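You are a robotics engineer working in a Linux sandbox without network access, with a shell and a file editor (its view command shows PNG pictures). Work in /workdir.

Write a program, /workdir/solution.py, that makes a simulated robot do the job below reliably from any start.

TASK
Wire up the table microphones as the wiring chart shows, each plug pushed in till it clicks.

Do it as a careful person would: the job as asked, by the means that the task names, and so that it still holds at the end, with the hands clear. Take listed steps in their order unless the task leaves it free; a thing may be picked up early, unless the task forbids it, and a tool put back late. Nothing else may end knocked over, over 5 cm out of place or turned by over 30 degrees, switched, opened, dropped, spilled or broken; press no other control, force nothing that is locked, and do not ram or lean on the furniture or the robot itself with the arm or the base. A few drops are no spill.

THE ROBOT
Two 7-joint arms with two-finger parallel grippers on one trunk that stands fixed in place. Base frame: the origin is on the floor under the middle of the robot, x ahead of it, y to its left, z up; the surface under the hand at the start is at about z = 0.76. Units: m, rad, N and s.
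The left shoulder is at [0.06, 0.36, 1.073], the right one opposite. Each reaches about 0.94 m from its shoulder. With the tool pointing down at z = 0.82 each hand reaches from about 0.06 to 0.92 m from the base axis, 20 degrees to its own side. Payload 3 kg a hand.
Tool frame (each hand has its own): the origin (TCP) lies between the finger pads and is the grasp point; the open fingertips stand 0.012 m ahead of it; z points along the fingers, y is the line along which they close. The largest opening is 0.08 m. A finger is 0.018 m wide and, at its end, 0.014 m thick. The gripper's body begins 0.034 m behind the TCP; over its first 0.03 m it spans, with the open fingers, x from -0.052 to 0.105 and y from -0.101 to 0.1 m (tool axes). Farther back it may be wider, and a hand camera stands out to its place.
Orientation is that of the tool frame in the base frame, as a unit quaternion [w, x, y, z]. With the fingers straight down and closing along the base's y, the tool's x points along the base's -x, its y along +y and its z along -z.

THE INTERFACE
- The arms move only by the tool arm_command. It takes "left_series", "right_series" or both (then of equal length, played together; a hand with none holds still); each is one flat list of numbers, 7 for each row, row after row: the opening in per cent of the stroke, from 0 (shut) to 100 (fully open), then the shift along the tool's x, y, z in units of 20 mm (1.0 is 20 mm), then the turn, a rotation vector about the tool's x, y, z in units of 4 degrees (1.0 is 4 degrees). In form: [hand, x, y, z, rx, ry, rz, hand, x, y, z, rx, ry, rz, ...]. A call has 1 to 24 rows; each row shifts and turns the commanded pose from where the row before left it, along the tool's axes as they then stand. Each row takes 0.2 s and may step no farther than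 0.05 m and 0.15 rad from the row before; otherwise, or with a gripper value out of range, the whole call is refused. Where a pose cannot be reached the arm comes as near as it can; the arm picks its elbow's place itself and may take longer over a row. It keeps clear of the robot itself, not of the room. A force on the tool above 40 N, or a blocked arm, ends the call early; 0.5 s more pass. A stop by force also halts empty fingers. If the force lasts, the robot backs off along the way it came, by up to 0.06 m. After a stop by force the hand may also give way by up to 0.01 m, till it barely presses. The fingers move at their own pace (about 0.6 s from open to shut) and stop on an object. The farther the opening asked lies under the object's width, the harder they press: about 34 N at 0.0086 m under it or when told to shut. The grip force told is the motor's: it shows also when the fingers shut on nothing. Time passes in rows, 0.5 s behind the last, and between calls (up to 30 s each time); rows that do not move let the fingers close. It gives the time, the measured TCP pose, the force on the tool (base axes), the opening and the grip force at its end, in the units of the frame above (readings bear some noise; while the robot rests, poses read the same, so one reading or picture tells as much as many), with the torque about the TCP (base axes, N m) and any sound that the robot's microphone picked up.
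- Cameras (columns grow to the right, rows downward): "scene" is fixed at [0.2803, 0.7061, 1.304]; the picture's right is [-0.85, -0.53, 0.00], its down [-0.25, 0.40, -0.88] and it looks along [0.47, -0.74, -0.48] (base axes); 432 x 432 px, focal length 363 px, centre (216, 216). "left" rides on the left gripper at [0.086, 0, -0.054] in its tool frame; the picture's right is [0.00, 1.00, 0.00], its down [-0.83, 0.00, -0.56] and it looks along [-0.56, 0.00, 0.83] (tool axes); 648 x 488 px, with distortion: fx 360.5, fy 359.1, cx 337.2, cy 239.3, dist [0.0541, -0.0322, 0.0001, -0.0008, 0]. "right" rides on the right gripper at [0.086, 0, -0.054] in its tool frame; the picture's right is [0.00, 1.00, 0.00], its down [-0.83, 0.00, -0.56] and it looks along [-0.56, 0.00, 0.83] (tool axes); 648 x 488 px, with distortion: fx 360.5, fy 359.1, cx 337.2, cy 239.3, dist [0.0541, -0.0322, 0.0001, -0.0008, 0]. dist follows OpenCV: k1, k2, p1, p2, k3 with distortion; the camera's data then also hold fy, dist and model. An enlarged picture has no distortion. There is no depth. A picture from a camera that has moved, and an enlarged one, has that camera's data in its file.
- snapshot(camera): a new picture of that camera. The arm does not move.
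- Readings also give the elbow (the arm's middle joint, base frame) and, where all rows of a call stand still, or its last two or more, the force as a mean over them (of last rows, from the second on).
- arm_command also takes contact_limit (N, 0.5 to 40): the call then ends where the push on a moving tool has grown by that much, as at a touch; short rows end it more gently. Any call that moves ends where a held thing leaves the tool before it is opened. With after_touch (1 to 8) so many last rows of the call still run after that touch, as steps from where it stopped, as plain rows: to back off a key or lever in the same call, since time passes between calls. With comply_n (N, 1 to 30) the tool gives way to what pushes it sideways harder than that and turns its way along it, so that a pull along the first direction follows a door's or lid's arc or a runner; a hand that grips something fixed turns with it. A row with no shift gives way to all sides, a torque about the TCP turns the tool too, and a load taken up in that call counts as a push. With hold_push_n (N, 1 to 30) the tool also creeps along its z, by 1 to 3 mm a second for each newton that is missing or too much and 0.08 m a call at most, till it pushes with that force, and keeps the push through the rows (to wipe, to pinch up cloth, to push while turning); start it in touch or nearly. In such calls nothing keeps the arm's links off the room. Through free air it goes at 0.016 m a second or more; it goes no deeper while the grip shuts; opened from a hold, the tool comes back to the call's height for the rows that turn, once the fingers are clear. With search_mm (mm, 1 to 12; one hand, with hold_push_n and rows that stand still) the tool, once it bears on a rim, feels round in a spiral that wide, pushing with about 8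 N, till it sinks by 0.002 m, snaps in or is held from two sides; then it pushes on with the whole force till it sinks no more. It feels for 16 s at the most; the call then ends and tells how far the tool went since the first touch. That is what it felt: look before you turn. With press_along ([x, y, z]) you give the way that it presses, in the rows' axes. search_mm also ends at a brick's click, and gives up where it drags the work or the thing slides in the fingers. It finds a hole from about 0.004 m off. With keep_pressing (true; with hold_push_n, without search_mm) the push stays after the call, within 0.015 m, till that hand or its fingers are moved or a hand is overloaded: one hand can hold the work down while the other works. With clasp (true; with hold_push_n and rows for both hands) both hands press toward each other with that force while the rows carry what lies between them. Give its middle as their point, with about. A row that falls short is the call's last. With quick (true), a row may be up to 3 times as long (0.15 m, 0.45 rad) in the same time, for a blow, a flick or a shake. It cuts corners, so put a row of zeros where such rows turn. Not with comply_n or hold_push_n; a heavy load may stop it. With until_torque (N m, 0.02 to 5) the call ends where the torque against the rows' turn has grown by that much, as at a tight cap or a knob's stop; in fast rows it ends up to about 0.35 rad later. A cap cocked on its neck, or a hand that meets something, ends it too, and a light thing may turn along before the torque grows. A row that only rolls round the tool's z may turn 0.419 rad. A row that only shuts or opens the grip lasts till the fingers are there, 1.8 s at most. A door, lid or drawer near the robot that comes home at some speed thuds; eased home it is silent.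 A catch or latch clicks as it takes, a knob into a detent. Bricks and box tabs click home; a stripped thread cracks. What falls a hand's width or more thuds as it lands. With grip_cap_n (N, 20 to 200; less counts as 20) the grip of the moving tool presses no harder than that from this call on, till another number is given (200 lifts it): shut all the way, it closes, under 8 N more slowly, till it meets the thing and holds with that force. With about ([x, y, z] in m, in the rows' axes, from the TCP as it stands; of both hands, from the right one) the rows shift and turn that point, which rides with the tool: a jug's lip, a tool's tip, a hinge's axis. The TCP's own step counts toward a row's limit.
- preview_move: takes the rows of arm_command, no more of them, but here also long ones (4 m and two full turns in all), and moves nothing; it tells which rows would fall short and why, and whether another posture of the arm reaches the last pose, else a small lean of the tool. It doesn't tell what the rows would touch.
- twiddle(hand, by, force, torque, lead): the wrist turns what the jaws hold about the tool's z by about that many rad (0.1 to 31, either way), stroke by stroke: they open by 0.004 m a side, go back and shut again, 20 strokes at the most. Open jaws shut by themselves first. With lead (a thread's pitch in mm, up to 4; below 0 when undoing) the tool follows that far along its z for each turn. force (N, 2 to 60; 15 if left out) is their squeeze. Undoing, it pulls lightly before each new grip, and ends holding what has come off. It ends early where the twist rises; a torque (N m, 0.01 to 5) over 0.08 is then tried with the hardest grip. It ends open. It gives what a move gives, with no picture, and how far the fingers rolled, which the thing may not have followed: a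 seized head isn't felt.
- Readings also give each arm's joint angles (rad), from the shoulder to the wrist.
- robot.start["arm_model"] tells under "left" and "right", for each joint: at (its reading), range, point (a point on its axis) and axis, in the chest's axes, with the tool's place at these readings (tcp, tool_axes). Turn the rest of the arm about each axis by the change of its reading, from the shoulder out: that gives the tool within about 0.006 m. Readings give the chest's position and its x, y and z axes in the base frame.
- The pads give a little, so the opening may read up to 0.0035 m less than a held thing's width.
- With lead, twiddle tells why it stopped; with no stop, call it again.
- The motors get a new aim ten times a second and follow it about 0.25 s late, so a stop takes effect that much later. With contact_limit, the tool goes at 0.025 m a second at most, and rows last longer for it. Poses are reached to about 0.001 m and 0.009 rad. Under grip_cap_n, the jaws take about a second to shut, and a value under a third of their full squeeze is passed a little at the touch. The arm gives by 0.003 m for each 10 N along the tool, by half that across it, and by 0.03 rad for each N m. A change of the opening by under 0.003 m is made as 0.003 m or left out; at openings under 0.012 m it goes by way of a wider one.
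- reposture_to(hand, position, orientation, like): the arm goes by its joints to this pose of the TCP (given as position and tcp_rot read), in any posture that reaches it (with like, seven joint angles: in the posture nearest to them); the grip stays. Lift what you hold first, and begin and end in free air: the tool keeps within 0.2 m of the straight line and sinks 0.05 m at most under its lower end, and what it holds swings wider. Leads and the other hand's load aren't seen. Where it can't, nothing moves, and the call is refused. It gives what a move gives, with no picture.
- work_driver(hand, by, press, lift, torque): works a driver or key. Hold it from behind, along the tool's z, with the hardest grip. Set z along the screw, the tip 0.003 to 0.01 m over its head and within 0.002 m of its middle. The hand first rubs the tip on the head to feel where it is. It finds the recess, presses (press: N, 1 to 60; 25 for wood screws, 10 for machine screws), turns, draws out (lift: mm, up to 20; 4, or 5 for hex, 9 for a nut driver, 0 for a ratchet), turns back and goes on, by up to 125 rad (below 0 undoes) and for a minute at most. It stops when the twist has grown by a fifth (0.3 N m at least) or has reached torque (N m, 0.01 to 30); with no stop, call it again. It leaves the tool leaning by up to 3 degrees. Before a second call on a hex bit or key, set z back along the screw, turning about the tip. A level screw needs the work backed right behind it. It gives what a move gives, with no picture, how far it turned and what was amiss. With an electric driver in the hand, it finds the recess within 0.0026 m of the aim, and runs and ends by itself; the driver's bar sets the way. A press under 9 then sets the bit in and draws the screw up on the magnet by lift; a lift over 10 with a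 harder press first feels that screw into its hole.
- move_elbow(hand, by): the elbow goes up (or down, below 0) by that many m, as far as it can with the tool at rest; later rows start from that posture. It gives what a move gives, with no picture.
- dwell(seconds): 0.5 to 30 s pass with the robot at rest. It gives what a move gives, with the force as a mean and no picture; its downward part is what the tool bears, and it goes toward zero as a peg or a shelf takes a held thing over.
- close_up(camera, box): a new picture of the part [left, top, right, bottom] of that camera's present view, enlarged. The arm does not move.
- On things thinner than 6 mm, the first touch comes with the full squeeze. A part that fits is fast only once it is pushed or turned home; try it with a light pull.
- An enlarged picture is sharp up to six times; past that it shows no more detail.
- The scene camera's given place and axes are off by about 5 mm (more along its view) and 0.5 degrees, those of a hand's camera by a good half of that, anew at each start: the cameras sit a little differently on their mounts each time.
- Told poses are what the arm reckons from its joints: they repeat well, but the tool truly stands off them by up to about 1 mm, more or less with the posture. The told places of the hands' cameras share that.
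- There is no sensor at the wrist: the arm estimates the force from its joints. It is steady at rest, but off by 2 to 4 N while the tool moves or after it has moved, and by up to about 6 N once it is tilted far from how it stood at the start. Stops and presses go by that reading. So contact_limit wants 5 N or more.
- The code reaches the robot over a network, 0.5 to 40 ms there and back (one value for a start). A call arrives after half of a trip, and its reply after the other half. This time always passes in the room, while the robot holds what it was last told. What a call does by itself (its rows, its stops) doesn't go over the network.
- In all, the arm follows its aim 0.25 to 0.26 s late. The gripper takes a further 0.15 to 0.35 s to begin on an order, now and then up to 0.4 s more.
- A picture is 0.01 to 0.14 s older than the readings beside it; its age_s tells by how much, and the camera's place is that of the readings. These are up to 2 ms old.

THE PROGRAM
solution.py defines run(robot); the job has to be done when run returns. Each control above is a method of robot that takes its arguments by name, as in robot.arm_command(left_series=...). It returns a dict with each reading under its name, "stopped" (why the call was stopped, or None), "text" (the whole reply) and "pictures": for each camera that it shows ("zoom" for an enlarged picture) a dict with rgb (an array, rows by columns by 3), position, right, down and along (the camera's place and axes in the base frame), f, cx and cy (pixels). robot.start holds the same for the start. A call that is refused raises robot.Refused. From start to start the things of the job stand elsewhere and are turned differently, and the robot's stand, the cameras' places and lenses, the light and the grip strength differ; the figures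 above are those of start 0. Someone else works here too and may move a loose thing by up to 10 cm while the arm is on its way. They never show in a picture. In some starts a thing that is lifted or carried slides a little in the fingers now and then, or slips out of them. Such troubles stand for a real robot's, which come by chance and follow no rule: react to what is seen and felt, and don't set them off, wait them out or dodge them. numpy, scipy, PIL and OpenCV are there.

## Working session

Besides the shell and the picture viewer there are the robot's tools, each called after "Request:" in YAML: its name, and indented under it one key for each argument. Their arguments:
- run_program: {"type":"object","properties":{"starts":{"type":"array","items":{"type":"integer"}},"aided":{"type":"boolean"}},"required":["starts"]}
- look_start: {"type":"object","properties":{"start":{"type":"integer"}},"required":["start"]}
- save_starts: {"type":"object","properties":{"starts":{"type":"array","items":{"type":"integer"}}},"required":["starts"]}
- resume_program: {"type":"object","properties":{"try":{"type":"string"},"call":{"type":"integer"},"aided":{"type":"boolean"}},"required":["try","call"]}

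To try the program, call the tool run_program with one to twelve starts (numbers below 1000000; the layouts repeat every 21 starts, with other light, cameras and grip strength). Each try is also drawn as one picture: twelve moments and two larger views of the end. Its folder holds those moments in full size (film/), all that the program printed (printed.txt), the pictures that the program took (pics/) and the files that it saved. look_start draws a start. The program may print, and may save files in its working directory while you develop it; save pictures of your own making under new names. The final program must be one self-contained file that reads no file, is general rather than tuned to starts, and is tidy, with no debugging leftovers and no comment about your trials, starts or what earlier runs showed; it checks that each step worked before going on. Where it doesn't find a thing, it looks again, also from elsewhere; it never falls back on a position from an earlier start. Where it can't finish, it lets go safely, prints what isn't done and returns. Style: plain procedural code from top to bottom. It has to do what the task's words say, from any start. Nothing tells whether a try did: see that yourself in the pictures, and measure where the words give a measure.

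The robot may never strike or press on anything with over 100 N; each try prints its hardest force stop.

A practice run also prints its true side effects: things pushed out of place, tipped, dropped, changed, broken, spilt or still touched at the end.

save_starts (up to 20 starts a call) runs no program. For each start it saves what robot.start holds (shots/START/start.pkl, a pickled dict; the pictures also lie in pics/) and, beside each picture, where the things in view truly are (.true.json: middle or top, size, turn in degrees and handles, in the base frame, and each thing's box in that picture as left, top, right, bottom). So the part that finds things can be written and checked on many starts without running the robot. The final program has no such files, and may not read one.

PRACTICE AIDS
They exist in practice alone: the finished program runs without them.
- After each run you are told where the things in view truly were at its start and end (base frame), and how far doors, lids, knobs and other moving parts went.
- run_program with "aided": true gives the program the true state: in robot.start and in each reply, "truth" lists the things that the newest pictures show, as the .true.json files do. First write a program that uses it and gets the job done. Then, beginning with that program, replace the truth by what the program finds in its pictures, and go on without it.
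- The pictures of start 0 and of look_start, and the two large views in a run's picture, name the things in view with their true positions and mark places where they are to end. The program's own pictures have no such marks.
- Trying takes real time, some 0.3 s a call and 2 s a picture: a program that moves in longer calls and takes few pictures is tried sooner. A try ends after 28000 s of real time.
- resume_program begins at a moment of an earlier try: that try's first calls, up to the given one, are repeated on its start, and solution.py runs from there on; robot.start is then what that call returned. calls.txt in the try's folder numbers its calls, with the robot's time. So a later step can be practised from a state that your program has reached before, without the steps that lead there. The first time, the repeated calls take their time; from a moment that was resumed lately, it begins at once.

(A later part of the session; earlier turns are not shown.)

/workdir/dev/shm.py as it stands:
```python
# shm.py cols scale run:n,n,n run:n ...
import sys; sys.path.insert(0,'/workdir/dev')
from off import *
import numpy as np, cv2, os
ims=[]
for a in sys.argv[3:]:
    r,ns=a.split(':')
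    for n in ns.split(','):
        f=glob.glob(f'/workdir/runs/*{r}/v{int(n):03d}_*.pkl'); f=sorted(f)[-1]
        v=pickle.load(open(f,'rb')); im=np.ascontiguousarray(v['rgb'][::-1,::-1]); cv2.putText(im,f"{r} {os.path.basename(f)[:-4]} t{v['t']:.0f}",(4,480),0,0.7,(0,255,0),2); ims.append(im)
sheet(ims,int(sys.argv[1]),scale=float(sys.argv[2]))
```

View /workdir/v/a.png

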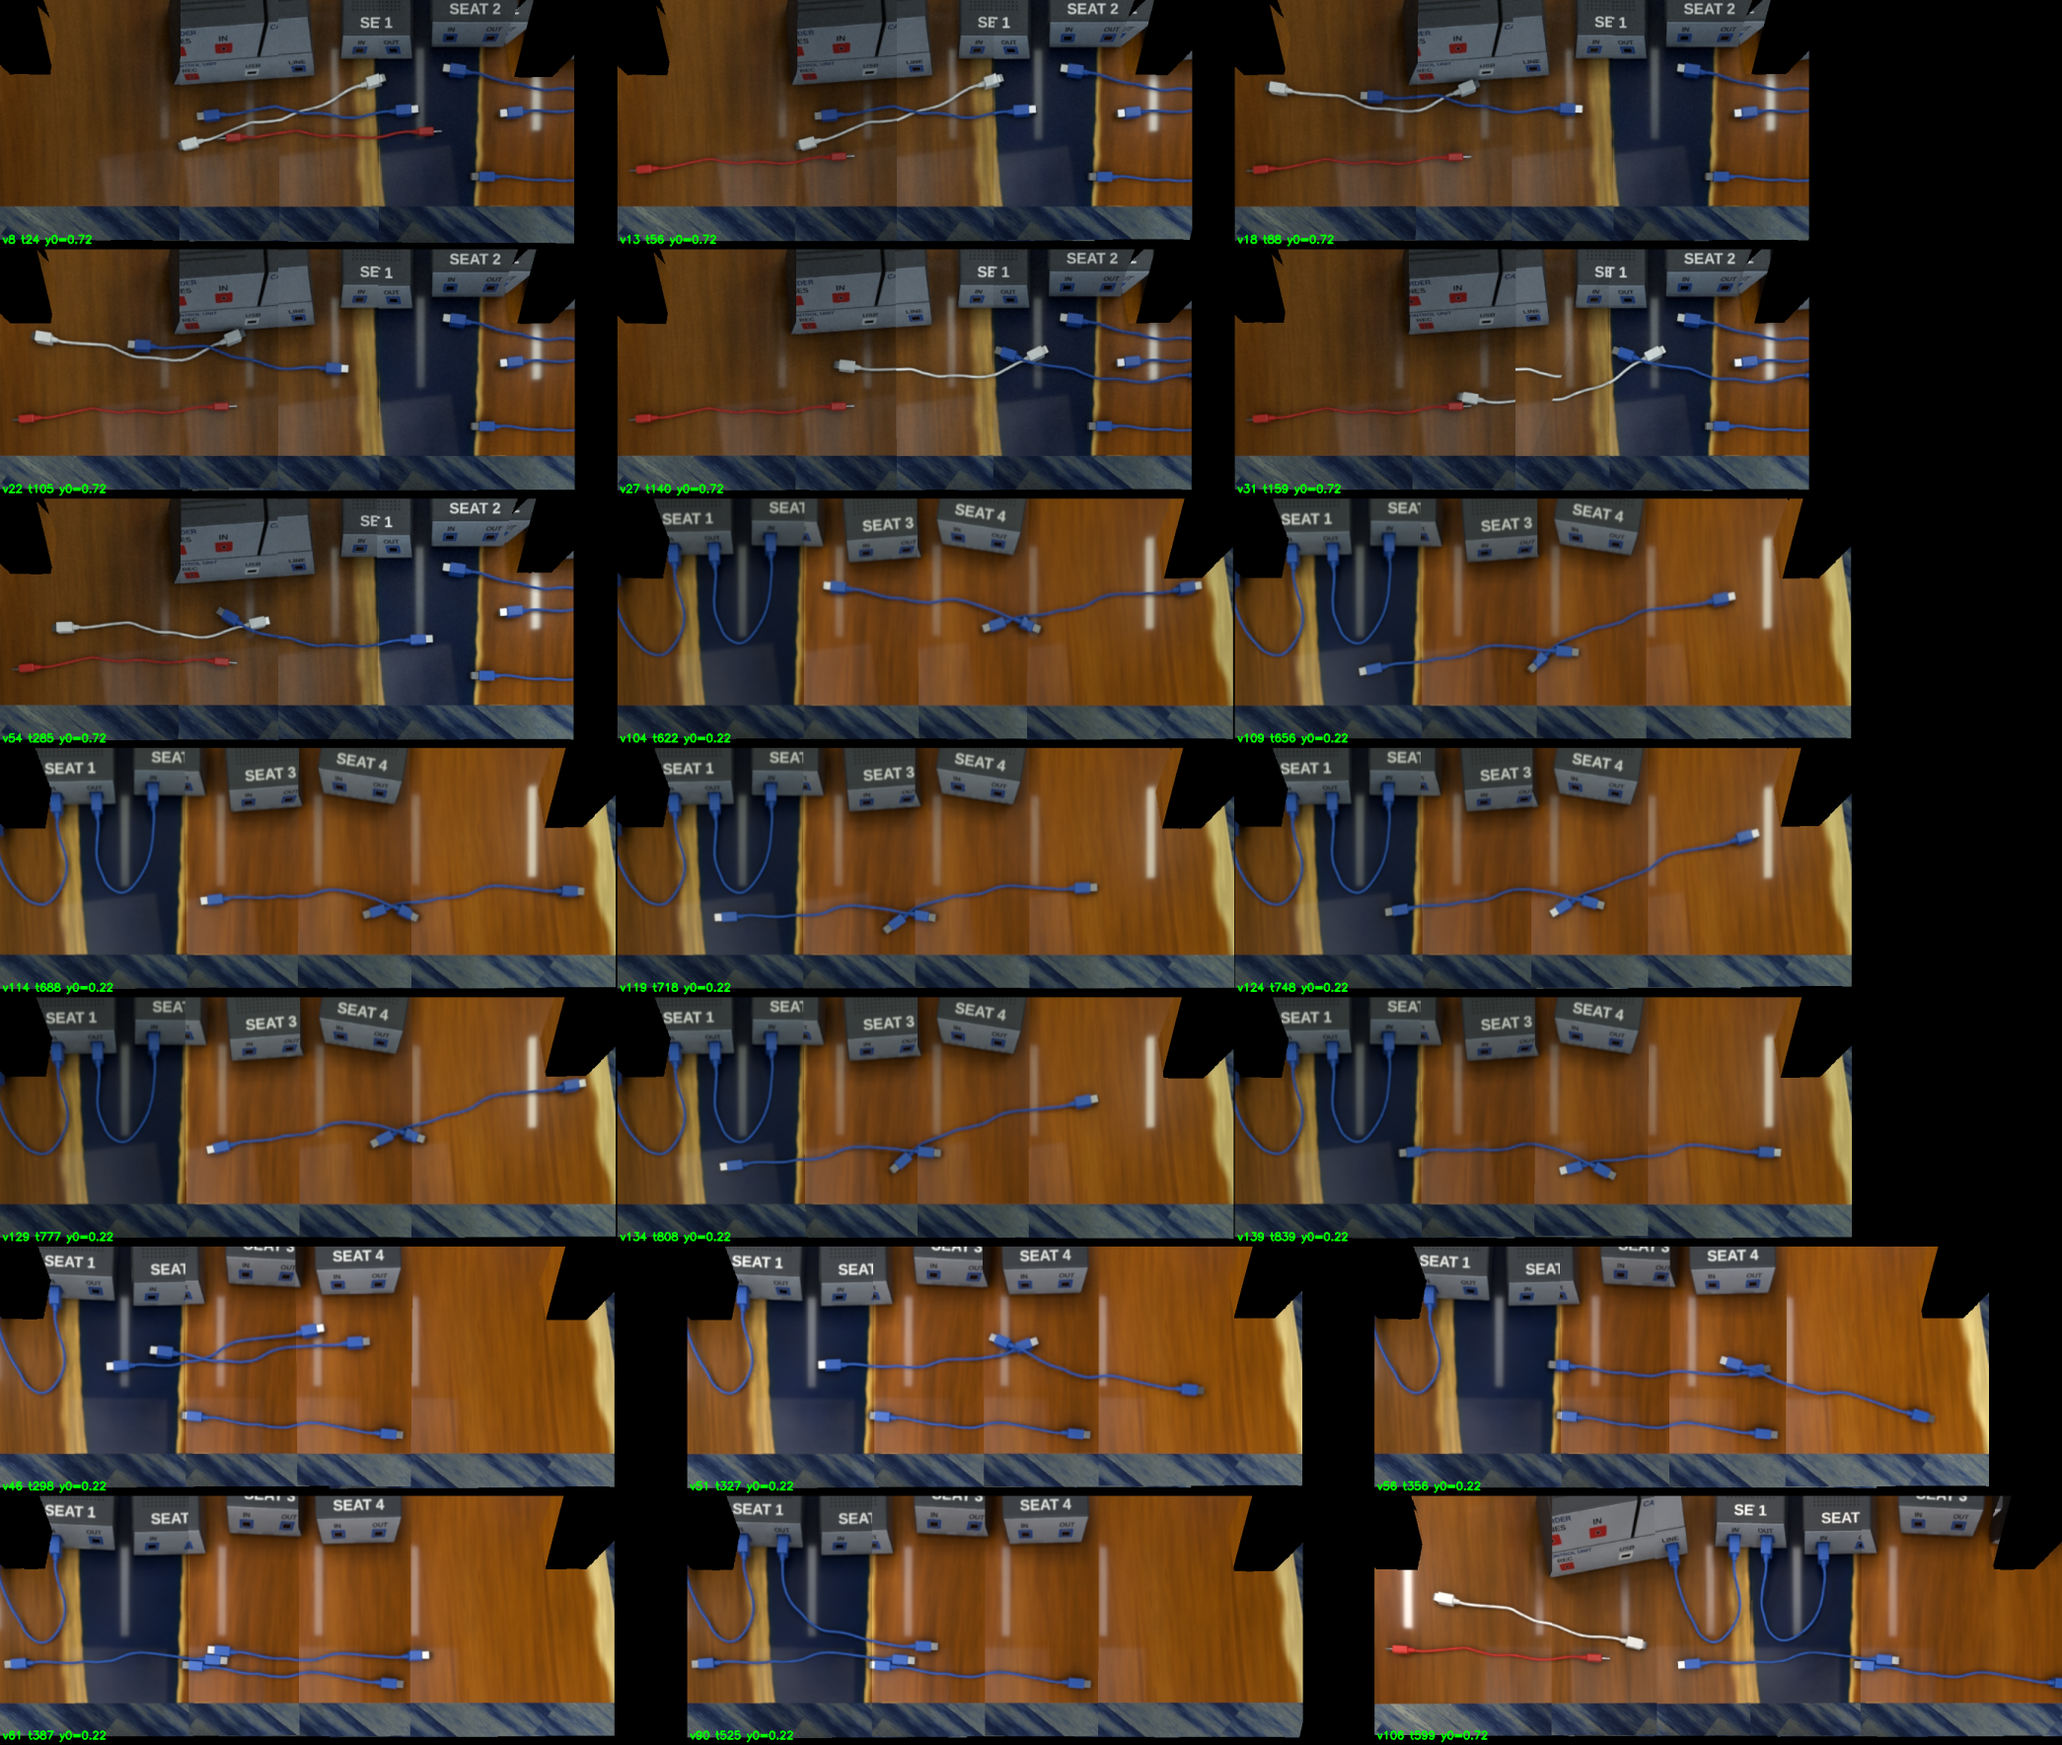

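```bash
cd /workdir && cat dev/dbg.py; cat dev/rlib.py; ls runs/047_start111 | grep -v pkl; grep -n -i "heard" runs/047_start111/log.txt | tail -22 | cut -c1-150; sed -n '985,1040p' runs/047_start111/calls.txt | cut -c1-100 | head -5
```

```text
import pickle
DBG = {'n': 0}
np.set_printoptions(precision=4, suppress=True, linewidth=200)
def dbg(*a):
    def f(x):
        if isinstance(x, (float, np.floating)): return round(float(x), 3 if abs(x) < 1 else 1) if abs(x) > 0.03 else round(float(x), 4)
        if isinstance(x, np.ndarray): return [f(y) for y in x]
        if isinstance(x, (tuple, list)): return [f(y) for y in x]
        return x
    with open('log.txt', 'a') as o: print(f"[{state['now']['t']:.0f}|{DBG['n']}|c{DBG.get('calls', 0)}]", *[f(x) for x in a], file=o)
def dbg_keep(view, tag):
    DBG['n'] += 1
    v = dict(view); v['rgb'] = view['rgb'].astype(np.uint8); v['truth'] = state['now'].get('truth'); v['t'] = state['now']['t']
    v['units'] = state.get('units'); v['wired'] = list(state.get('wired', [])); v['held'] = state.get('held')
    v['state'] = {k: state[k] for k in ('heading', 'opening', 'mount', 'working', 'failed', 'moves') if k in state}; v['calls'] = DBG.get('calls', 0)
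    v['state']['failed'] = [(p, g and tuple(g)) for p, g in state['failed']]
    pickle.dump(v, open(f"v{DBG['n']:03d}_{tag}.pkl", 'wb'))
def dbg_look(hand, tag):
    v = look(hand); dbg_keep(v, tag); return v
def dbg_end():
    dbg('END', len(state['wired']))
    if state.get('units'):
        for hand, stops in (('left', (0.26, 0.0)), ('right', (-0.25, -0.52))):
            for y in stops: travel(hand, np.array([0.62, y, 0.925]), 0, 22); dbg_look(hand, 'end')
def V(*a): return np.array(a, float)
_call = call
def call(name, **arguments):
    DBG['calls'] = DBG.get('calls', 0) + 1
    return _call(name, **arguments)
def dbg_front(hand, socket):
    if socket not in STACK_SOCKETS: dbg_look(hand, 'front')
def dbg_true():
    out = []
    for t in state['now'].get('truth') or []:
        if 'plug' in t['name']:
            c = t['name'].split()[0]; h = t['yaw'] + 90
            out.append({'colour': c, 'heading': h, 'tilt': t['tilt'], 'place': np.array(t['centre']) - ahead(h) * (TIP_LENGTH[c] - BOOT_LENGTH) / 2})
    return out

def restore(robot, f):
    v = pickle.load(open('/workdir/runs/' + f, 'rb'))
    state.update(v['state']); state.update(robot=robot, now=dict(robot.start), units=v['units'], wired=v['wired'], latched={}, clicked=False, held=v['held'], tipped=1)
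    note_obstacles(); return v
def show(tag, hand='right'):
    print(tag, np.round(stance(hand)[0], 3), np.round(stance(hand)[1:], 1), 'q', np.round(state['now'][hand + '_joint angles'], 2), 'elbow', np.round(state['now'][hand + '_elbow'], 2))
def plugs_true(colour):
    call('snapshot', camera='scene')
    return [[*map(int, np.round(1000 * np.array(t["centre"]))), round(t['yaw'] + 90), t["foot_top_z"]] for t in state['now']['truth'] if 'plug' in t['name'] and colour in t['name']]
def near_true(hand, colour, place):
    v = dbg_look(hand, 'x')
    c = [t for t in state['now']['truth'] if 'plug' in t['name'] and colour in t['name'] and np.linalg.norm(np.array(t['centre']) - place) < 0.06]
    return [(t['centre'], t['foot_top_z'], t['yaw'], t['tilt']) for t in c]
calls.txt
film
film.png
log.txt
pics
printed.txt
solution.py
985 1280.7 s arm_command
986 1281.4 s arm_command
987 1282.1 s arm_command
988 1285.7 s arm_command
989 1286.4 s arm_command
```

```bash
cd /workdir && for r in runs/03[4-9]_* runs/04*_*; do python dev/lg.py "$(basename $r)" 2>/dev/null | grep -E "\] .*(USB|LINE|REC|recorder IN) [LR][0-9]" | sed -E 's/^.*\] (spares[0-9/]+ )?//; s/ c[0-9]+ @[^ ]+//; s/\|hov [0-9.]+ //g; s/way[0-9] //; s/\|landed [0-9.]+ //g' | grep -E " t-?[0-9]" | cut -c1-110 ; done > /tmp/t.txt; echo; for k in "USB L" "call box" "LINE" "REC" "recorder"; do echo "== $k first-touch accepted:"; grep -E "^$k" /tmp/t.txt | grep -vE " t-?[0-9.]+ t-?[0-9]" | grep -oE " t-?[0-9.]+" | tr -d ' t' | sort -n | tr '\n' ' '; echo; grep -E "^$k" /tmp/t.txt | grep -E " t-?[0-9.]+ t-?[0-9]" ; done
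```

```text
== USB L first-touch accepted:
1.4 1.5 1.9 2.0 2.1 2.8 2.9 3.4 3.7 3.8 4.2 4.3 
== call box first-touch accepted:
1.7 1.8 1.9 2.3 2.7 2.9 3.1 4.1 4.2 
call box USB L20 t-0.4 t-0.2 t0.3 t1.7 t-1.0 t-0.7 t-0.7 |LAY DOWN
call box USB L20 t-0.6 t-0.9 t1.5 t1.6 t-0.6 t-1.3 t-0.0 |LAY DOWN
== LINE first-touch accepted:
2.1 4.6 5.3 5.4 5.6 5.9 6.5 6.5 7.2 7.4 7.6 8.5 
LINE L30 t-1.8 t-1.6 t-2.0 t-1.9 t-1.8 t-0.1 t-1.6 |LAY DOWN
LINE L30 t-0.8 t-0.5 t-0.8 t-0.7 t-1.0 t2.0 push 3:10 4:13 4:20 |SHOULDERS push 3:10 3:13 4:16*
== REC first-touch accepted:
0.7 2.3 2.8 4.8 4.9 5.3 6.1 6.3 6.4 8.2 9.3 
== recorder first-touch accepted:
0.3 2.1 3.7 4.2 5.3 5.5 5.8 6.1 6.2 8.1 
```

```bash
cd /workdir && ls runs/047_start111/v2[89]*.pkl runs/047_start111/v30*.pkl | xargs -n1 basename | tr '\n' ' '; grep -n "REC" -A32 runs/047_start111/log.txt | sed -n '/step plug_up/,$p' | grep -E "^\S*\[1(2[6-9]|3[0-4])" | cut -c1-170 | head -50; python dev/shm.py 3 0.9 047_start111:286,287,288,289,296,297
```

```text
v280_over.pkl v281_over.pkl v282_over.pkl v283_over.pkl v284_socket.pkl v285_hover.pkl v286_before.pkl v287_shoulders.pkl v288_socket.pkl v289_socket.pkl v290_socket.pkl v291_socket.pkl v292_over.pkl v293_over.pkl v294_over.pkl v295_over.pkl v296_socket.pkl v297_socket.pkl v298_hover.pkl v299_before.pkl v300_end.pkl v301_end.pkl v302_end.pkl v303_end.pkl v304_over.pkl v305_over.pkl v306_over.pkl v307_over.pkl v308_over.pkl v309_over.pkl 240:[1260|283|c971]  step plug_up cost 4.0 [[[0.596, 0.281], -98.5], 'control REC', 'left', [30, 0, 0, 0.011, 0.004, 0.6]] of [[4.0, 'p'], [5.5, 'p']]
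241:[1265|284|c973]   socket control REC left moved [-0.401, 0.278] turned 0.25
242-[1269|285|c975]   hover left red fit 0.461 [-1.4, 2.5] 1.0
243-[1275|285|c981]   gripped 0.0121 [-3.8, 0.0, 16.8] [[0.596, 0.295, 0.779], -97.2, 30.2, -0.165] [-1.4, -0.2, 0.0]
244-[1276|285|c982]   carry way 0 0.0279
245-[1286|286|c988]    stopped left stopped in row 15 (left hand): the force on the tool changed by as much as was asked; the commanded pose now lies on the row's line, a
246-[1286|286|c988]    touch 8.2 0 0 [4.6, 0.4, -2.3] False
247-[1286|286|c989]      push 0.0 4.4 False
248-[1287|286|c990]      push 0.505 9.0 False
249-[1288|286|c991]      push 1.2 12.7 False
250-[1288|286|c992]      push 2.3 17.5 False
251-[1289|286|c993]      push 5.1 17.7 False
252-[1290|286|c994]      push 6.4 17.6 False
253-[1291|286|c995]      push 8.5 17.7 False
254-[1297|286|c1002]   SHOULDERS
255-[1298|287|c1004]      push 2.5 0.499 False
256-[1299|287|c1005]      push 3.8 1.9 False
257-[1300|287|c1006]      push 5.8 2.1 False
258-[1300|287|c1007]      push 6.3 6.6 False
259-[1301|287|c1008]      push 6.8 12.2 False
260-[1302|287|c1009]      push 0.0014 10.2 False
261-[1302|287|c1010]      push 0.0055 15.1 False
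262-[1303|287|c1011]      push 0.0028 16.9 False
263-[1304|287|c1012]      push 0.101 13.3 False
264-[1304|287|c1013]      push 0.1 15.5 False
265-[1305|287|c1014]      push 0.104 16.7 False
266-[1306|287|c1015]      push 0.101 20.3 False
267-[1307|287|c1016]      push 0.199 14.9 False
268-[1307|287|c1017]      push 0.8 15.1 False
269-[1308|287|c1018]      push 2.4 14.4 False
270-[1309|287|c1019]      push 2.5 20.5 False
271-[1309|287|c1020]      push 3.9 16.2 False
272-[1314|287|c1024]   TAP 8.3 False
273-[1314|287|c1025]      push 1.8 -0.085 False
288:[1345|295|c1061] SCAN ['control REC', 'recorder IN'] ['control REC'] 0 0 [[14, 22, 0]]
289-[1345|295|c1061]  step plug_up cost 0.471 [[[0.612, 0.576], 87.0], 'recorder IN', 'left', [20, 0, 0, 0.005, 0.0055, 0.0]] of [[0.5, 'p']]
```

View /workdir/v/a.png

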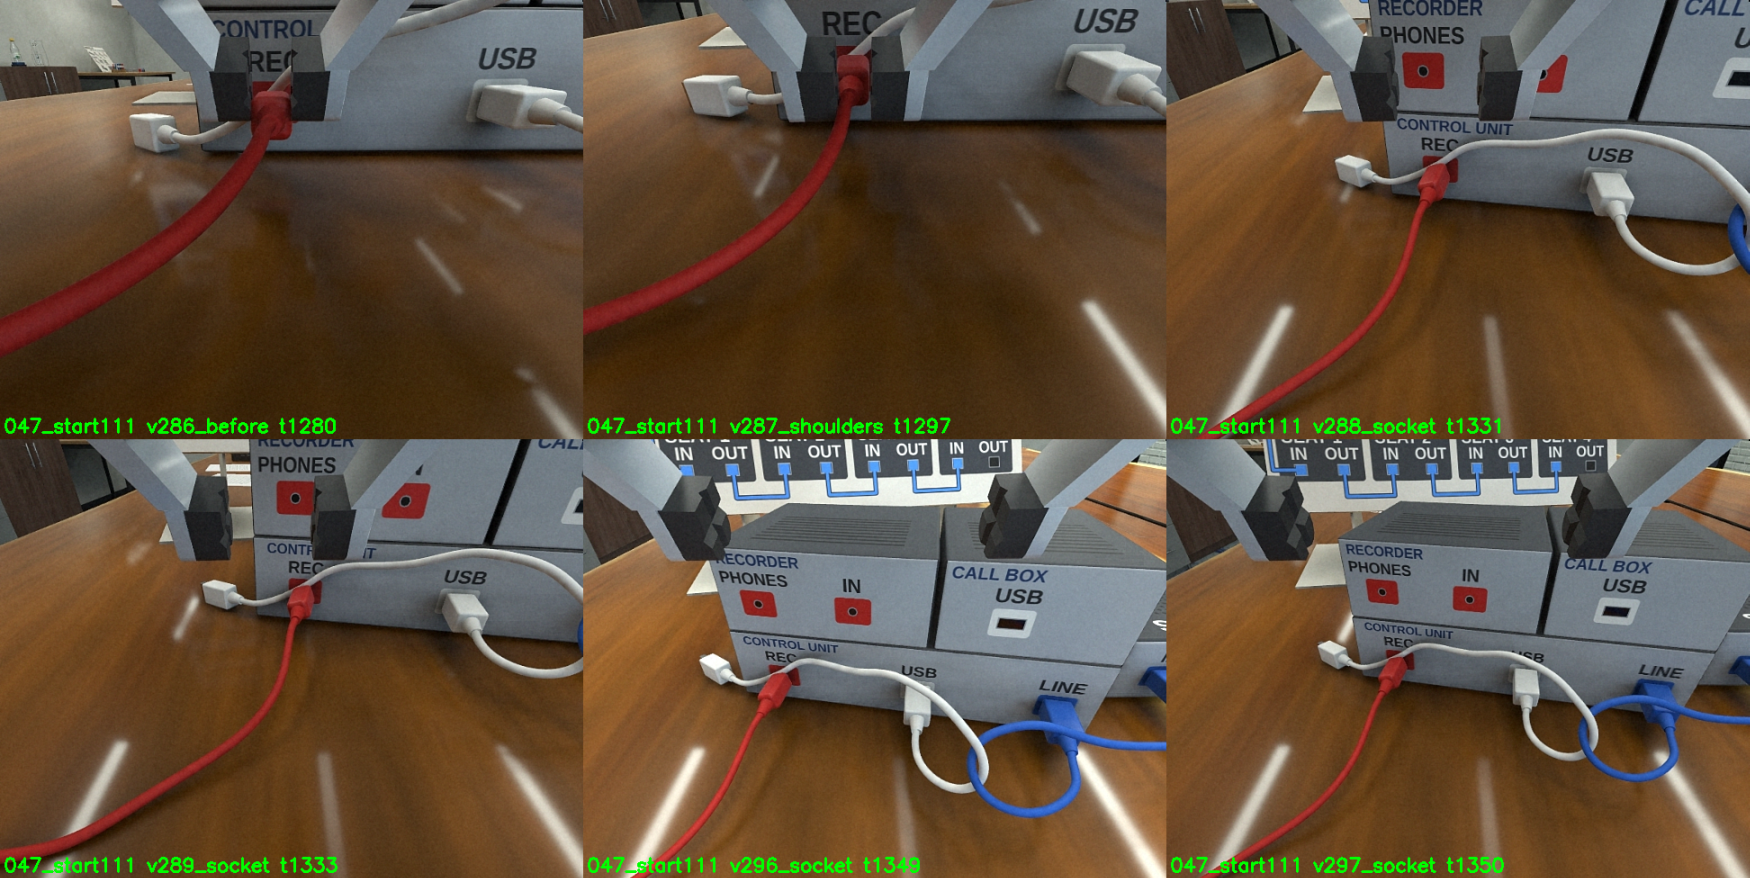

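```bash
cd /workdir && cp -r src old/src7 && cat src/d_leads.py && sed -n 1,40p src/c_units.py && grep -n "def obstacles" -A22 src/c_units.py
```

```text
# ---------------------------------------------------------------- plugs and cords

PLUG_Z, CORD_Z, CORD_LENGTH = 0.7665, 0.7630, 0.284
BODY_LENGTH, BODY_HEIGHT, BOOT_LENGTH, BOOT_WIDTH = 0.026, 0.013, 0.010, 0.009
BODY_WIDTH = {'blue': 0.016, 'white': 0.016, 'red': 0.013}
TIP_LENGTH = {'blue': 0.013, 'white': 0.009, 'red': 0.014}
FULL_LEVEL = {'blue': 60.0, 'white': 110.0, 'red': 60.0}
MAP_CORNER, MAP_END, MAP_GRAIN = np.array([0.48, -1.0]), np.array([0.92, 0.80]), 0.001


def plug_in(socket, short_by=0.0):
    """The plug as it stands in a socket."""
    unit = unit_of(socket)
    return {'colour': unit['sockets'][socket][0], 'heading': unit['heading'], 'socket': socket,
            'place': socket_place(unit, socket) - (BODY_LENGTH / 2 + short_by) * ahead(unit['heading'])}


def boot_end(plug):
    return plug['place'] - (BODY_LENGTH / 2 + BOOT_LENGTH) * ahead(plug['heading'])


def obstacles():
    """The units and the plugs in them as boxes: middle, axes and half sizes."""
    boxes = [(unit['place'] + unit['size'][0] / 2 * ahead(unit['heading']), level_axes(unit['heading']),
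              np.array(unit['size']) * [0.5, 0.5, 1]) for unit in state['units'].values()]
    for plug in map(plug_in, state['wired']):
        boxes.append((plug['place'] - BOOT_LENGTH / 2 * ahead(plug['heading']), level_axes(plug['heading']),
                      np.array([0.020, 0.012, 0.009])))
    return boxes


def box_corners(half):
    return np.array([[x, y, z] for x in (-1, 1) for y in (-1, 1) for z in (-1, 1)]) * half


def mark_colours(view):
    """Adds to a picture from above how much each colour stands out in narrow things on the table."""
    view['free'] = clear_of_fingers(view)
    for middle, axes, half in obstacles():
        corners = middle + box_corners(half) @ axes.T
        corners[:, 2] = np.maximum(corners[:, 2], TABLE_Z + 0.012)
        if abs(middle[1] - view['origin'][1]) < 0.5:
            cv2.fillConvexPoly(view['free'], cv2.convexHull(project(view, corners).astype(np.int32)), 0)
    for colour, full in FULL_LEVEL.items():
        level = blur(colour_level(view['rgb'], colour), 0.7)
        view[colour] = cv2.morphologyEx(level, cv2.MORPH_TOPHAT, np.ones((41, 41), np.uint8)) / full
    return view


def map_table(views):
    """Maps from above of how strongly the nearest picture shows each colour, and of the wide things among them.

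    The lamps' reflections are white too, but they move with the camera: white has to show in two pictures.
    """
    x, y = np.meshgrid(*(np.arange(a, b, MAP_GRAIN) for a, b in zip(MAP_CORNER, MAP_END)), indexing='ij')
    places = np.dstack([x, y, np.full_like(x, PLUG_Z - 0.002)])
    pixels = [project(view, places) for view in views]
    distances = [np.where(sample(view['free'], seen) > 0.99, np.linalg.norm(places - view['origin'], axis=-1), 9)
                 for view, seen in zip(views, pixels)]
    order = np.argsort(distances + [0 * x + 5], axis=0)[:2]
    table = {'unseen': np.float32(order[0] == len(views))}
    for colour in FULL_LEVEL:
        levels = np.array([sample(view[colour], seen) for view, seen in zip(views, pixels)] + [0 * x], np.float32)
        first, second = np.take_along_axis(levels, order, 0)
        table[colour] = np.where(order[1] < len(views), np.minimum(first, second), first) if colour == 'white' else first
        table['wide', colour] = cv2.morphologyEx(table[colour], cv2.MORPH_OPEN,
                                                 cv2.getStructuringElement(cv2.MORPH_ELLIPSE, (9, 9)))
    table['cords'] = np.minimum(np.max([table[colour] for colour in FULL_LEVEL], axis=0), 1)
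    table['plugs'] = np.minimum(np.max([table['wide', colour] for colour in FULL_LEVEL], axis=0), 1)
    return table


def map_at(layer, places):
    return sample(state['table'][layer], (places[..., 1::-1] - MAP_CORNER[::-1]) / MAP_GRAIN)


def plug_pattern(colour):
    """Points round a plug, along it and across, and how much of its colour each should show."""
    along, across = (a.ravel() for a in np.meshgrid(np.arange(-0.039, 0.034, 0.002), np.arange(-0.014, 0.0141, 0.002)))
    width = np.select([along > BODY_LENGTH / 2, along > -BODY_LENGTH / 2, along > -BODY_LENGTH / 2 - BOOT_LENGTH],
                      [-1, BODY_WIDTH[colour] + 0.001, 0.008], 0.005)
    shown = np.clip((width / 2 - np.abs(across)) / 0.003 + 0.5, 0, 1)
    if colour == 'white':
        shown[(along > BODY_LENGTH / 2) & (along < BODY_LENGTH / 2 + TIP_LENGTH[colour]) & (np.abs(across) < 0.007)] = 0.5
    return along, across, (shown - shown.mean()) / np.linalg.norm(shown - shown.mean())


def find_plugs(colour):
    """What looks like a plug of this colour on the table, best seen first."""
    along, across, pattern = plug_pattern(colour)

    def best_fit(place, heading, shifts, turns):
        x, y, turn = (a.reshape(-1, 1) for a in np.meshgrid(place[0] + shifts, place[1] + shifts, heading + turns))
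        cos, sin = np.cos(np.radians(turn)), np.sin(np.radians(turn))
        values = map_at(colour, np.stack([x + along * cos - across * sin, y + along * sin + across * cos], -1))
        values -= values.mean(1, keepdims=True)
        fit = values @ pattern / np.sqrt((values ** 2).sum(1) + 0.004 * len(pattern))
        return (x.flat[fit.argmax()], y.flat[fit.argmax()]), turn.flat[fit.argmax()], fit.max()

    wide = blur(state['table']['wide', colour], 4)
    wide[:int((TABLE_EDGE_X - 0.015 - MAP_CORNER[0]) / MAP_GRAIN)] = 0
    found = []
    for cell in np.argwhere((wide == ndimage.maximum_filter(wide, 13)) & (wide > 0.25)):
        place, heading, fit = best_fit(MAP_CORNER + MAP_GRAIN * cell, 0, np.arange(-0.009, 0.01, 0.003), np.arange(0, 360, 10))
        if fit > 0.55:
            place, heading, fit = best_fit(place, heading, np.arange(-0.003, 0.0031, 0.00075), np.arange(-9, 10, 1.5))
            found.append({'colour': colour, 'place': at_height(place, PLUG_Z), 'heading': wrap(heading), 'fit': fit})
    plugs = []
    for plug in sorted(found, key=lambda plug: -plug['fit']):
        if plug['fit'] > 0.65 and all(np.linalg.norm(plug['place'] - other['place']) > 0.015 for other in plugs):
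            plugs.append(plug)
    return plugs[:12]


def follow_cord(plug):
    """The likeliest ways of the cord that leaves a plug: for each length near a cord's, points, last headings and costs."""
    step, turns = 0.005, np.arange(-24, 25, 6)
    ways, headings, costs = boot_end(plug)[None, None, :2], np.array([plug['heading'] + 180.0]), np.zeros(1)
    ends = []
    for length in np.arange(step, CORD_LENGTH + 0.03, step):
        parent, turn = np.repeat(np.arange(len(costs)), len(turns)), np.tile(turns, len(costs))
        headings = headings[parent] + turn
        points = ways[parent, -1] + step * np.column_stack([np.cos(np.radians(headings)), np.sin(np.radians(headings))])
        # A cord that leaves a socket hangs in the air at first, and shows a little off its place.
        unsure = 'socket' in plug and length < 0.03
        costs = costs[parent] + (turn / 20) ** 2 + np.clip(1 - map_at(plug['colour'], points), 0, 0.1 if unsure else 1)
        order = np.argsort(costs)
        cells = np.round(points[order] / 0.002) @ [1e3, 1e6] + headings[order] % 360 // 12
        keep = order[np.sort(np.unique(cells, return_index=True)[1])[:900]]
        ways, headings, costs = np.concatenate([ways[parent[keep]], points[keep, None]], 1), headings[keep], costs[keep]
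        if length > CORD_LENGTH - 0.03:
            ends.append((ways, headings, costs + ((length - CORD_LENGTH) / 0.008) ** 2))
    return ends


def best_way(cord, other=None):
    """The cost and the points of a cord's likeliest way, to another plug if one is given."""
    best = (np.inf, None)
    for ways, headings, costs in cord:
        if other:
            costs = (costs + np.linalg.norm(ways[:, -1] - boot_end(other)[:2], axis=1) / 0.002
                     + (wrap(headings - other['heading']) / 20) ** 2)
        if costs.min() < best[0]:
            best = (costs.min(), ways[costs.argmin()])
    return best


def pairings(plugs, costs, limit):
    """All ways to pair off these plugs, with their cost; two plugs that are left over cost as much as the limit."""
    if not plugs:
        return [(0.0, [])]
    first, *rest = plugs
    ways = [(cost + limit / 2, pairs) for cost, pairs in pairings(rest, costs, limit)]
    for other in rest:
        if costs[first, other] < limit:
            ways += [(cost + costs[first, other], pairs + [(first, other)])
                     for cost, pairs in pairings([plug for plug in rest if plug != other], costs, limit)]
    return ways


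def find_leads(colour, socket=None, limit=36):
    """The leads of a colour from left to right, one that hangs from this socket first.

    Each has its two plugs, its cord's points, and by how much this pairing beats any other.
    """
    plugs = ([plug_in(socket)] if socket else []) + find_plugs(colour)
    cords = [follow_cord(plug) for plug in plugs]
    ways = [[best_way(cord, plug) for plug in plugs] for cord in cords]
    costs = np.array([[cost for cost, _ in row] for row in ways]).reshape(len(plugs), len(plugs))
    doubt = np.array([40 * max(0.85 - plug.get('fit', 1), 0) for plug in plugs])
    costs = np.minimum(costs, costs.T) + doubt + doubt[:, None]
    (least, pairs), *others = sorted(pairings(list(range(len(plugs))), costs, limit))
    leads = [{'plugs': (plugs[a], plugs[b]), 'cord': min(ways[a][b], ways[b][a], key=lambda way: way[0])[1],
              'margin': next(cost for cost, rival in others if (a, b) not in rival) - least, 'cost': costs[a, b]}
             for a, b in pairs]
    return sorted(leads, key=lambda lead: ('socket' not in lead['plugs'][0], -lead['cord'][:, 1].mean()))


def half_seen_leads(colour, socket=None):
    """The likeliest lead of which only one plug shows; the other one is taken to lie where its cord ends."""
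    leads = []
    for plug in [plug_in(socket)] if socket else find_plugs(colour):
        cost, cord = best_way(follow_cord(plug))
        heading = heading_of(cord[-1] - cord[-2])
        place = at_height(cord[-1], PLUG_Z) + (BOOT_LENGTH + BODY_LENGTH / 2) * ahead(heading)
        if cost < 45:
            leads.append({'plugs': (plug, {'colour': colour, 'place': place, 'heading': heading, 'guessed': True}),
                          'cord': cord, 'margin': 0.0, 'cost': cost})
    return sorted(leads, key=lambda lead: lead['cost'])[:1]


def fit_plug(view, plug, spans):
    """Moves a plug till its outline fits a close picture.

    Spans: how far it may be off along, across and up (m), in heading and in pitch (degrees).
    """
    corners = box_corners(np.array([BODY_LENGTH, BODY_WIDTH[plug['colour']], BODY_HEIGHT]) / 2)
    axes, chance = level_axes(plug['heading']), np.random.default_rng(0)

    def outlines(changes):
        turns = Rotation.from_euler('ZY', changes[:, 3:] * [1, -1], degrees=True).as_matrix()
        return project(view, plug['place'] + (changes[:, None, :3] + corners @ turns.transpose(0, 2, 1)) @ axes.T)

    level = blur(colour_level(view['rgb'], plug['colour']), 1.0)
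    near = project(view, plug['place'] + chance.uniform(-0.012, 0.012, (400, 3)) * [1, 1, 0])
    level = np.minimum(level / max(0.8 * np.percentile(sample(level, near), 85), 0.5 * FULL_LEVEL[plug['colour']]), 1)
    best, spans = np.zeros(5), np.array(spans, float)
    for shrink, reach in ((1, 5.0), (0.5, 3.5), (0.25, 2.5), (0.15, 2.0), (0.08, 2.0)):
        changes = np.clip(best + shrink * spans * chance.uniform(-1, 1, (2000, 5)), -spans, spans)
        hull = cv2.convexHull(outlines(best[None])[0].astype(np.float32), returnPoints=False).ravel()
        begin = outlines(changes)[:, hull]
        run = np.roll(begin, -1, 1) - begin
        length = np.linalg.norm(run, axis=-1)
        outward = (np.stack([run[..., 1], -run[..., 0]], -1) / length[..., None])[:, :, None]
        edge = begin[:, :, None] + run[:, :, None] * np.linspace(0.06, 0.94, 9)[:, None]
        soft = blur(level, reach / 2.5)
        step = (sample(soft, edge - reach * outward) - sample(soft, edge + reach * outward)).mean(-1)
        fit = (step * length).sum(1) / length.sum(1)
        best = changes[np.argsort(-fit)[:15]].mean(0)
    return {**plug, 'place': plug['place'] + axes @ best[:3], 'heading': plug['heading'] + best[3],
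            'pitch': best[4], 'fit': fit.max()}


# ---------------------------------------------------------------- units and their sockets

LOW_Z, HIGH_Z = 0.784, 0.840
# Each socket: its colour, how far left of its unit's middle it is, and its height.
STACK_SOCKETS = {'control LINE': ('blue', -0.095, LOW_Z), 'control USB': ('white', -0.010, LOW_Z),
                 'control REC': ('red', 0.085, LOW_Z), 'call box USB': ('white', -0.056, HIGH_Z),
                 'recorder IN': ('red', 0.033, HIGH_Z), 'recorder PHONES': ('red', 0.093, HIGH_Z)}
SEAT_SOCKETS = {'IN': ('blue', 0.032, LOW_Z), 'OUT': ('blue', -0.032, LOW_Z)}
STACK_SIZE, SEAT_SIZE = (0.130, 0.244, 0.114), (0.120, 0.116, 0.0545)
PLATE_HOLE = {'blue': (0.0148, 0.0112), 'white': (0.0134, 0.0058), 'red': (0.0055, 0.0055)}


def colour_level(rgb, colour):
    red, green, blue = np.moveaxis(rgb, -1, 0)
    if colour == 'blue':
        return np.maximum(blue - np.maximum(red, (red + green) / 2), 0)
    if colour == 'red':
        return np.maximum(red - 1.75 * green + 0.25 * blue, 0)
    return np.minimum(np.minimum(red, green), blue)


def plate_pattern(colour, across, up, soft):
    """How strongly a socket's plate shows its colour at these offsets from its middle."""
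    def box(width, height):
        return (np.clip((width / 2 - np.abs(across)) / soft + 0.5, 0, 1)
                * np.clip((height / 2 - np.abs(up)) / soft + 0.5, 0, 1))
    face = 0.65 if colour == 'white' else 0.0
    return face + (1 - face) * box(0.022, 0.017) - box(*PLATE_HOLE[colour])


def plate_map(view, colour, places):
    """How well a plate fits the picture at each of these places."""
    level = blur(colour_level(view['rgb'], colour), 0.8)
    across, up = (a.ravel() for a in np.meshgrid(np.array([-13, -9, -4.5, 0, 4.5, 9, 13]) / 1000,
                                                 np.array([-10.5, -7, -2, 2, 7, 10.5]) / 1000))
    pattern = plate_pattern(colour, across, up, 0.002)
    pattern = (pattern - pattern.mean()) / np.linalg.norm(pattern - pattern.mean())
    middle = project(view, places)
```

```bash
cd /workdir && cat dev/t_sim.py; cat dev/lg.py | head -50
```

```text
# t_sim.py layouts : the whole plan on a rough model of the leads (chains), no robot
import sys; sys.path.insert(0,'/workdir/dev')
from data import *
g=load_src(); S=g['state']; g['dbg']=lambda *a:None
COL={'blue':(60,120,255),'white':(255,255,255),'red':(255,60,60)}
N=34; SEG=0.322/(N-1)
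def chain(l):
    a,b=l['plugs']; c=l['cord']
    if np.linalg.norm(c[0]-a['place'][:2])>np.linalg.norm(c[-1]-a['place'][:2]): c=c[::-1]
    P=np.vstack([a['place'][:2],c,b['place'][:2]]); d=np.r_[0,np.cumsum(np.linalg.norm(np.diff(P,axis=0),axis=1))]
    s=np.linspace(0,d[-1],N); return {'colour':a['colour'],'P':np.c_[np.interp(s,d,P[:,0]),np.interp(s,d,P[:,1])],'sock':[None,None]}
def pull(ch,i,to):
    P=ch['P']; a=P[i].copy()
    for s in np.linspace(0,1,60):
        P[i]=a+s*(to-a)
        for rng,d in ((range(i+1,N),-1),(range(i-1,-1,-1),1)):
            for k in rng:
                if (k==0 and ch['sock'][0]) or (k==N-1 and ch['sock'][1]): break
                v=P[k]-P[k+d]; P[k]=P[k+d]+v*min(1,SEG/np.linalg.norm(v))
def lead(ch):
    P=ch['P']; pl=[]
    for e,(i,j) in enumerate(((0,4),(-1,-5))):
        pl.append(g['plug_in'](ch['sock'][e]) if ch['sock'][e] else {'colour':ch['colour'],'place':np.r_[P[i],g['PLUG_Z']],'heading':g['heading_of'](P[i]-P[j])}); pl[-1]['id']=(ch,e)
    if ch['sock'][1]: pl=pl[::-1]
    s=np.linspace(2.4,N-3.4,57); return {'plugs':tuple(pl),'cord':np.c_[np.interp(s,range(N),P[:,0]),np.interp(s,range(N),P[:,1])],'margin':10,'cost':10}
def scan(hands,aside=0):
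    sh=tuple(np.round((g['MAP_END']-g['MAP_CORNER'])/0.001).astype(int)); T={k:np.zeros(sh,np.float32) for k in ('cords','plugs','unseen','blue','white','red')}
    q=lambda p:tuple(int(v) for v in ((p[:2]-g['MAP_CORNER'])/0.001)[::-1])
    for ch in W:
        l=lead(ch); cv2.polylines(T['cords'],[np.array([q(p) for p in l['cord']])],False,1,4)
        for c in COL: cv2.polylines(T[c],[np.array([q(p) for p in ch['P']])],False,float(c==ch['colour']),5)
        for p in l['plugs']:
            for k in ('cords','plugs'): cv2.line(T[k],q(p['place']-.006*g['ahead'](p['heading'])),q(p['place']+.006*g['ahead'](p['heading'])),1,15)
    y=g['MAP_CORNER'][1]+0.001*np.arange(sh[1]); S['seen']=(-0.22 if 'right' not in hands else -9, 0.22 if 'left' not in hands else 9)
    T['unseen'][:,(y<S['seen'][0])|(y>S['seen'][1])]=1; S['table']=T; S['working']=list(hands)[0]
def find(colour,socket=None,limit=0):
    L=[lead(ch) for ch in W if ch['colour']==colour and [s for s in ch['sock'] if s] in ([],[socket])]
    L=[l for l in L if all(S['seen'][0]<p['place'][1]<S['seen'][1] for p in l['plugs'])]
    return sorted(L,key=lambda l:('socket' not in l['plugs'][0],-l['cord'][:,1].mean()))
def move_plug(plug,hand,grip,moved):
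    ch,e=plug['id']; W.sort(key=lambda c:c is ch); pull(ch,e*(N-1),np.minimum(plug['place'][:2],[moved['place'][0],9])); pull(ch,e*(N-1),moved['place'][:2]); out.append(f"m{ch['colour'][0]}{hand[0].upper()}{'t' if grip.turn else ''}{'r' if grip.roll else ''}{cost[0]:.0f}")
def rake(hand,a,b):
    S['failed'].append((a,None)); u=(b-a)[:2]/np.linalg.norm(b-a); spot=a[:2]+0.016*u
    ch=min(W,key=lambda ch:np.linalg.norm(ch['P']-spot,axis=1).min()); i=np.linalg.norm(ch['P']-spot,axis=1).argmin()
    w=np.clip(1.05-5*SEG*np.abs(np.arange(N)-i),0,1)
    for e in (0,1):
        if ch['sock'][e]: w[e*(N-1)]=0
    ch['P']+=0.8*w[:,None]*(b[:2]-spot); out.append(f"k{ch['colour'][0]}{cost[0]:.0f}")
def plug_up(plug,socket,hand,grip):
    if len(S['wired']) in (0,2,8): ims.append(draw(str(LAY)))
    ch,e=plug['id']; h=g['plug_in'](socket); u=g['ahead'](h['heading'])[:2]; i=e*(N-1); d=1-2*e
    pull(ch,i,h['place'][:2]-0.05*u); pull(ch,i+5*d,h['place'][:2]-0.06*u)
    for k in range(5): ch['P'][i+k*d]=h['place'][:2]-SEG*k*u
    ch['sock'][e]=socket; S['wired'].append(socket); g['note_obstacles'](); out.append(f"[{hand[0].upper()}{cost[0]:.0f}]")
    if all(ch['sock']):
        a,b,t=g['loop_corners'](ch['sock'])[:,:2]; s=np.linspace(0,1,N)[:,None]; ch['P']=a+(b-a)*(1-np.cos(np.pi*s))/2+(t-(a+b)/2)*np.sin(np.pi*s)
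cost=[0]; tc=g['take_cheapest']
def take(steps): cost[0]=min(s[0] for s in steps); return tc(steps)
g.update(scan_table=scan,find_leads=find,half_seen_leads=lambda *a:[],move_plug=move_plug,rake=rake,plug_up=plug_up,take_cheapest=take)
def draw(label):
    mid=np.mean([u['place'][1] for u in S['units'].values()]); px=lambda p:(int((mid+.82-p[1])/0.003),int((0.88-p[0])/0.003))
    im=np.zeros((120,535,3),np.uint8); cv2.rectangle(im,px([1,mid+.8]),px([.548,mid-.76]),(40,40,40),-1)
    for u in S['units'].values():
        a=[u['place']+k*u['size'][1]/2*g['leftward'](u['heading'])+d*u['size'][0]*g['ahead'](u['heading']) for k,d in ((-1,0),(1,0),(1,1),(-1,1))]
        cv2.fillConvexPoly(im,np.array([px(p) for p in a]),(110,110,110))
    for ch in W:
        cv2.polylines(im,[np.array([px(p) for p in ch['P']])],False,COL[ch['colour']],1,cv2.LINE_AA)
        for p in lead(ch)['plugs']: cv2.line(im,px(p['place']-.011*g['ahead'](p['heading'])),px(p['place']+.015*g['ahead'](p['heading'])),COL[ch['colour']],3)
    cv2.putText(im,label,(4,16),0,0.5,(0,255,0),1); return im
ims=[]
for s in map(int,sys.argv[1].split(',')):
    LAY=s; units=layout(g,s)[1]; W=[chain(l) for l in pickle.load(open(f'/workdir/dev/cache/leads{s}.pkl','rb'))]
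    if len(W)<6: continue
    for u in units.values(): u['first place']=u['place']
    S.update(units=units,wired=[],failed=[],working='left',snags=0); g['note_obstacles'](); out=[]; t0=time.time()
    for k,pair in enumerate(g['CHART']):
        g['wire'](pair); out.append('|')
    print(s,len(S['wired']),' '.join(out),round(time.time()-t0),flush=True)
sheet(ims,3,out=sys.argv[2] if len(sys.argv)>2 else '/workdir/v/a.png')
import sys,re,glob
for d in sorted(glob.glob(f'/workdir/runs/{sys.argv[1]}')):
    print('==',d.split('/')[-1]); t0=float(sys.argv[2]) if len(sys.argv)>2 else 0; t1=float(sys.argv[3]) if len(sys.argv)>3 else 1e9
    sq=[]; push=[]; line=''
    def flush():
        global sq,push,line
        if sq: line+=' sq'+sq[-1]; sq=[]
        if push: line+=' push '+' '.join(push[-3:]); push=[]
    for l in open(d+'/log.txt'):
        m=re.match(r'\[(\d+)\|(\d+)\|c(\d+)\] +(.*)',l.rstrip())
        if not m: continue
        t,n,c,b=m.groups()
        if not t0<=float(t)<=t1: continue
        N=[float(x) for x in re.findall(r'-?\d+\.?\d*(?:e-?\d+)?',b)]
        if re.match(r'\d+ \[',b):
            sq.append(f"{N[0]:.0f}:{N[1]:.0f}/{N[2]:.1f}"+('*' if 'SNAP' in b else f' g{N[7]:.0f}')); continue
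        if b.startswith('push'): push.append(f"{N[0]:.0f}:{N[1]:.0f}"+('*' if 'True' in b else '')); continue
        flush()
        if b.startswith('SCAN'): print(line); line=f"[{t}|{n}|c{c}]"+(' NONE' if b.endswith('[]') else '')+(lambda m: '' if not m or m[1]==m[2] else f' spares{m[1]}/{m[2]}')(re.search(r'\] (\d) (\d) \[',b))
        elif b.startswith('step'):
            b=re.sub(r"[\[\]',]",'',re.sub(r' of .*','',b[5:])); w=b.split()
            if w[0]=='plug_up':
                m=re.search(r'(seat \d \w+|control \w+|call box USB|recorder IN) (\w)\w+ (\d+) (-?\d+) \d+ (\S+)',b)
                line+=f" {m[1].replace('seat ','S').replace('control ','')} {m[2].upper()}{m[3]}{'r' if m[4]!='0' else ''}{'b' if m[5]=='0.015' else ''} c{float(w[2]):.0f} @{float(w[3]):.2f},{float(w[4]):.2f},{float(w[5]):.0f}"
            elif w[0]=='move_plug': line+=f" move c{float(w[2]):.0f} {float(w[3]):.2f},{float(w[4]):.2f},{float(w[5]):.0f} {w[6][0].upper()}{w[7]}{'r' if w[8]!='0' else ''}{'t' if w[9]!='0' else ''} > {float(w[13]):.2f},{float(w[14]):.2f},{float(w[15]):.0f}"
            else: line+=' '+re.sub(r'(\.\d\d)\d+',r'\1',b).replace(' 0.',' .').replace('-0.','-.').replace('cost ','c')[:80]
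        elif b.startswith('CLEAR'): line+=' CLEAR'
        elif b.startswith('UNWIND'): pass
        elif b.startswith('socket not'): line+=' |SOCKET NOT SEEN'
        elif b.startswith('socket'): line+=f" |sock {N[-3]:.0f},{N[-2]:.0f},{N[-1]:.0f}" if max(map(abs,N[-3:]))>2.5 else ''
        elif b.startswith('hover'): line+=f" |hov {N[0]:.2f}" if N[0]<0.42 else ''
        elif b.startswith('gripped'): line+=f" w{1000*N[0]:.1f}" if not (14.7<1000*N[0]<15.4 or 11.7<1000*N[0]<12.4) else ''
        elif b.startswith('carry'): line+=f" way{N[0]:.0f}" if N[0] else ''
        elif b.startswith('stopped'): line+='' if 'as much as was asked' in b else ' STOP'+('40' if 'at 40' in b else '('+b.split('hand):')[-1][:45]+')')
        elif b.startswith('touch'): line+=f" t{N[0]:.1f}"+('*' if 'True' in b else '')
        elif b.startswith('deeper'): line+=f">{N[0]:.1f}"
        elif b.startswith('side'): line+=f" |side{n}"+(f" f{N[0]:.2f}" if N[0]<0.42 else '')+f" {N[1]:.0f},{N[2]:.1f},{N[3]:.0f}"
        elif b.startswith('squeeze'): line+=' OUTER' if 'OUTER' in b else ''
        elif b.startswith('['): pass
        else: line+=' |'+b[:110]
    flush(); print(line)
```

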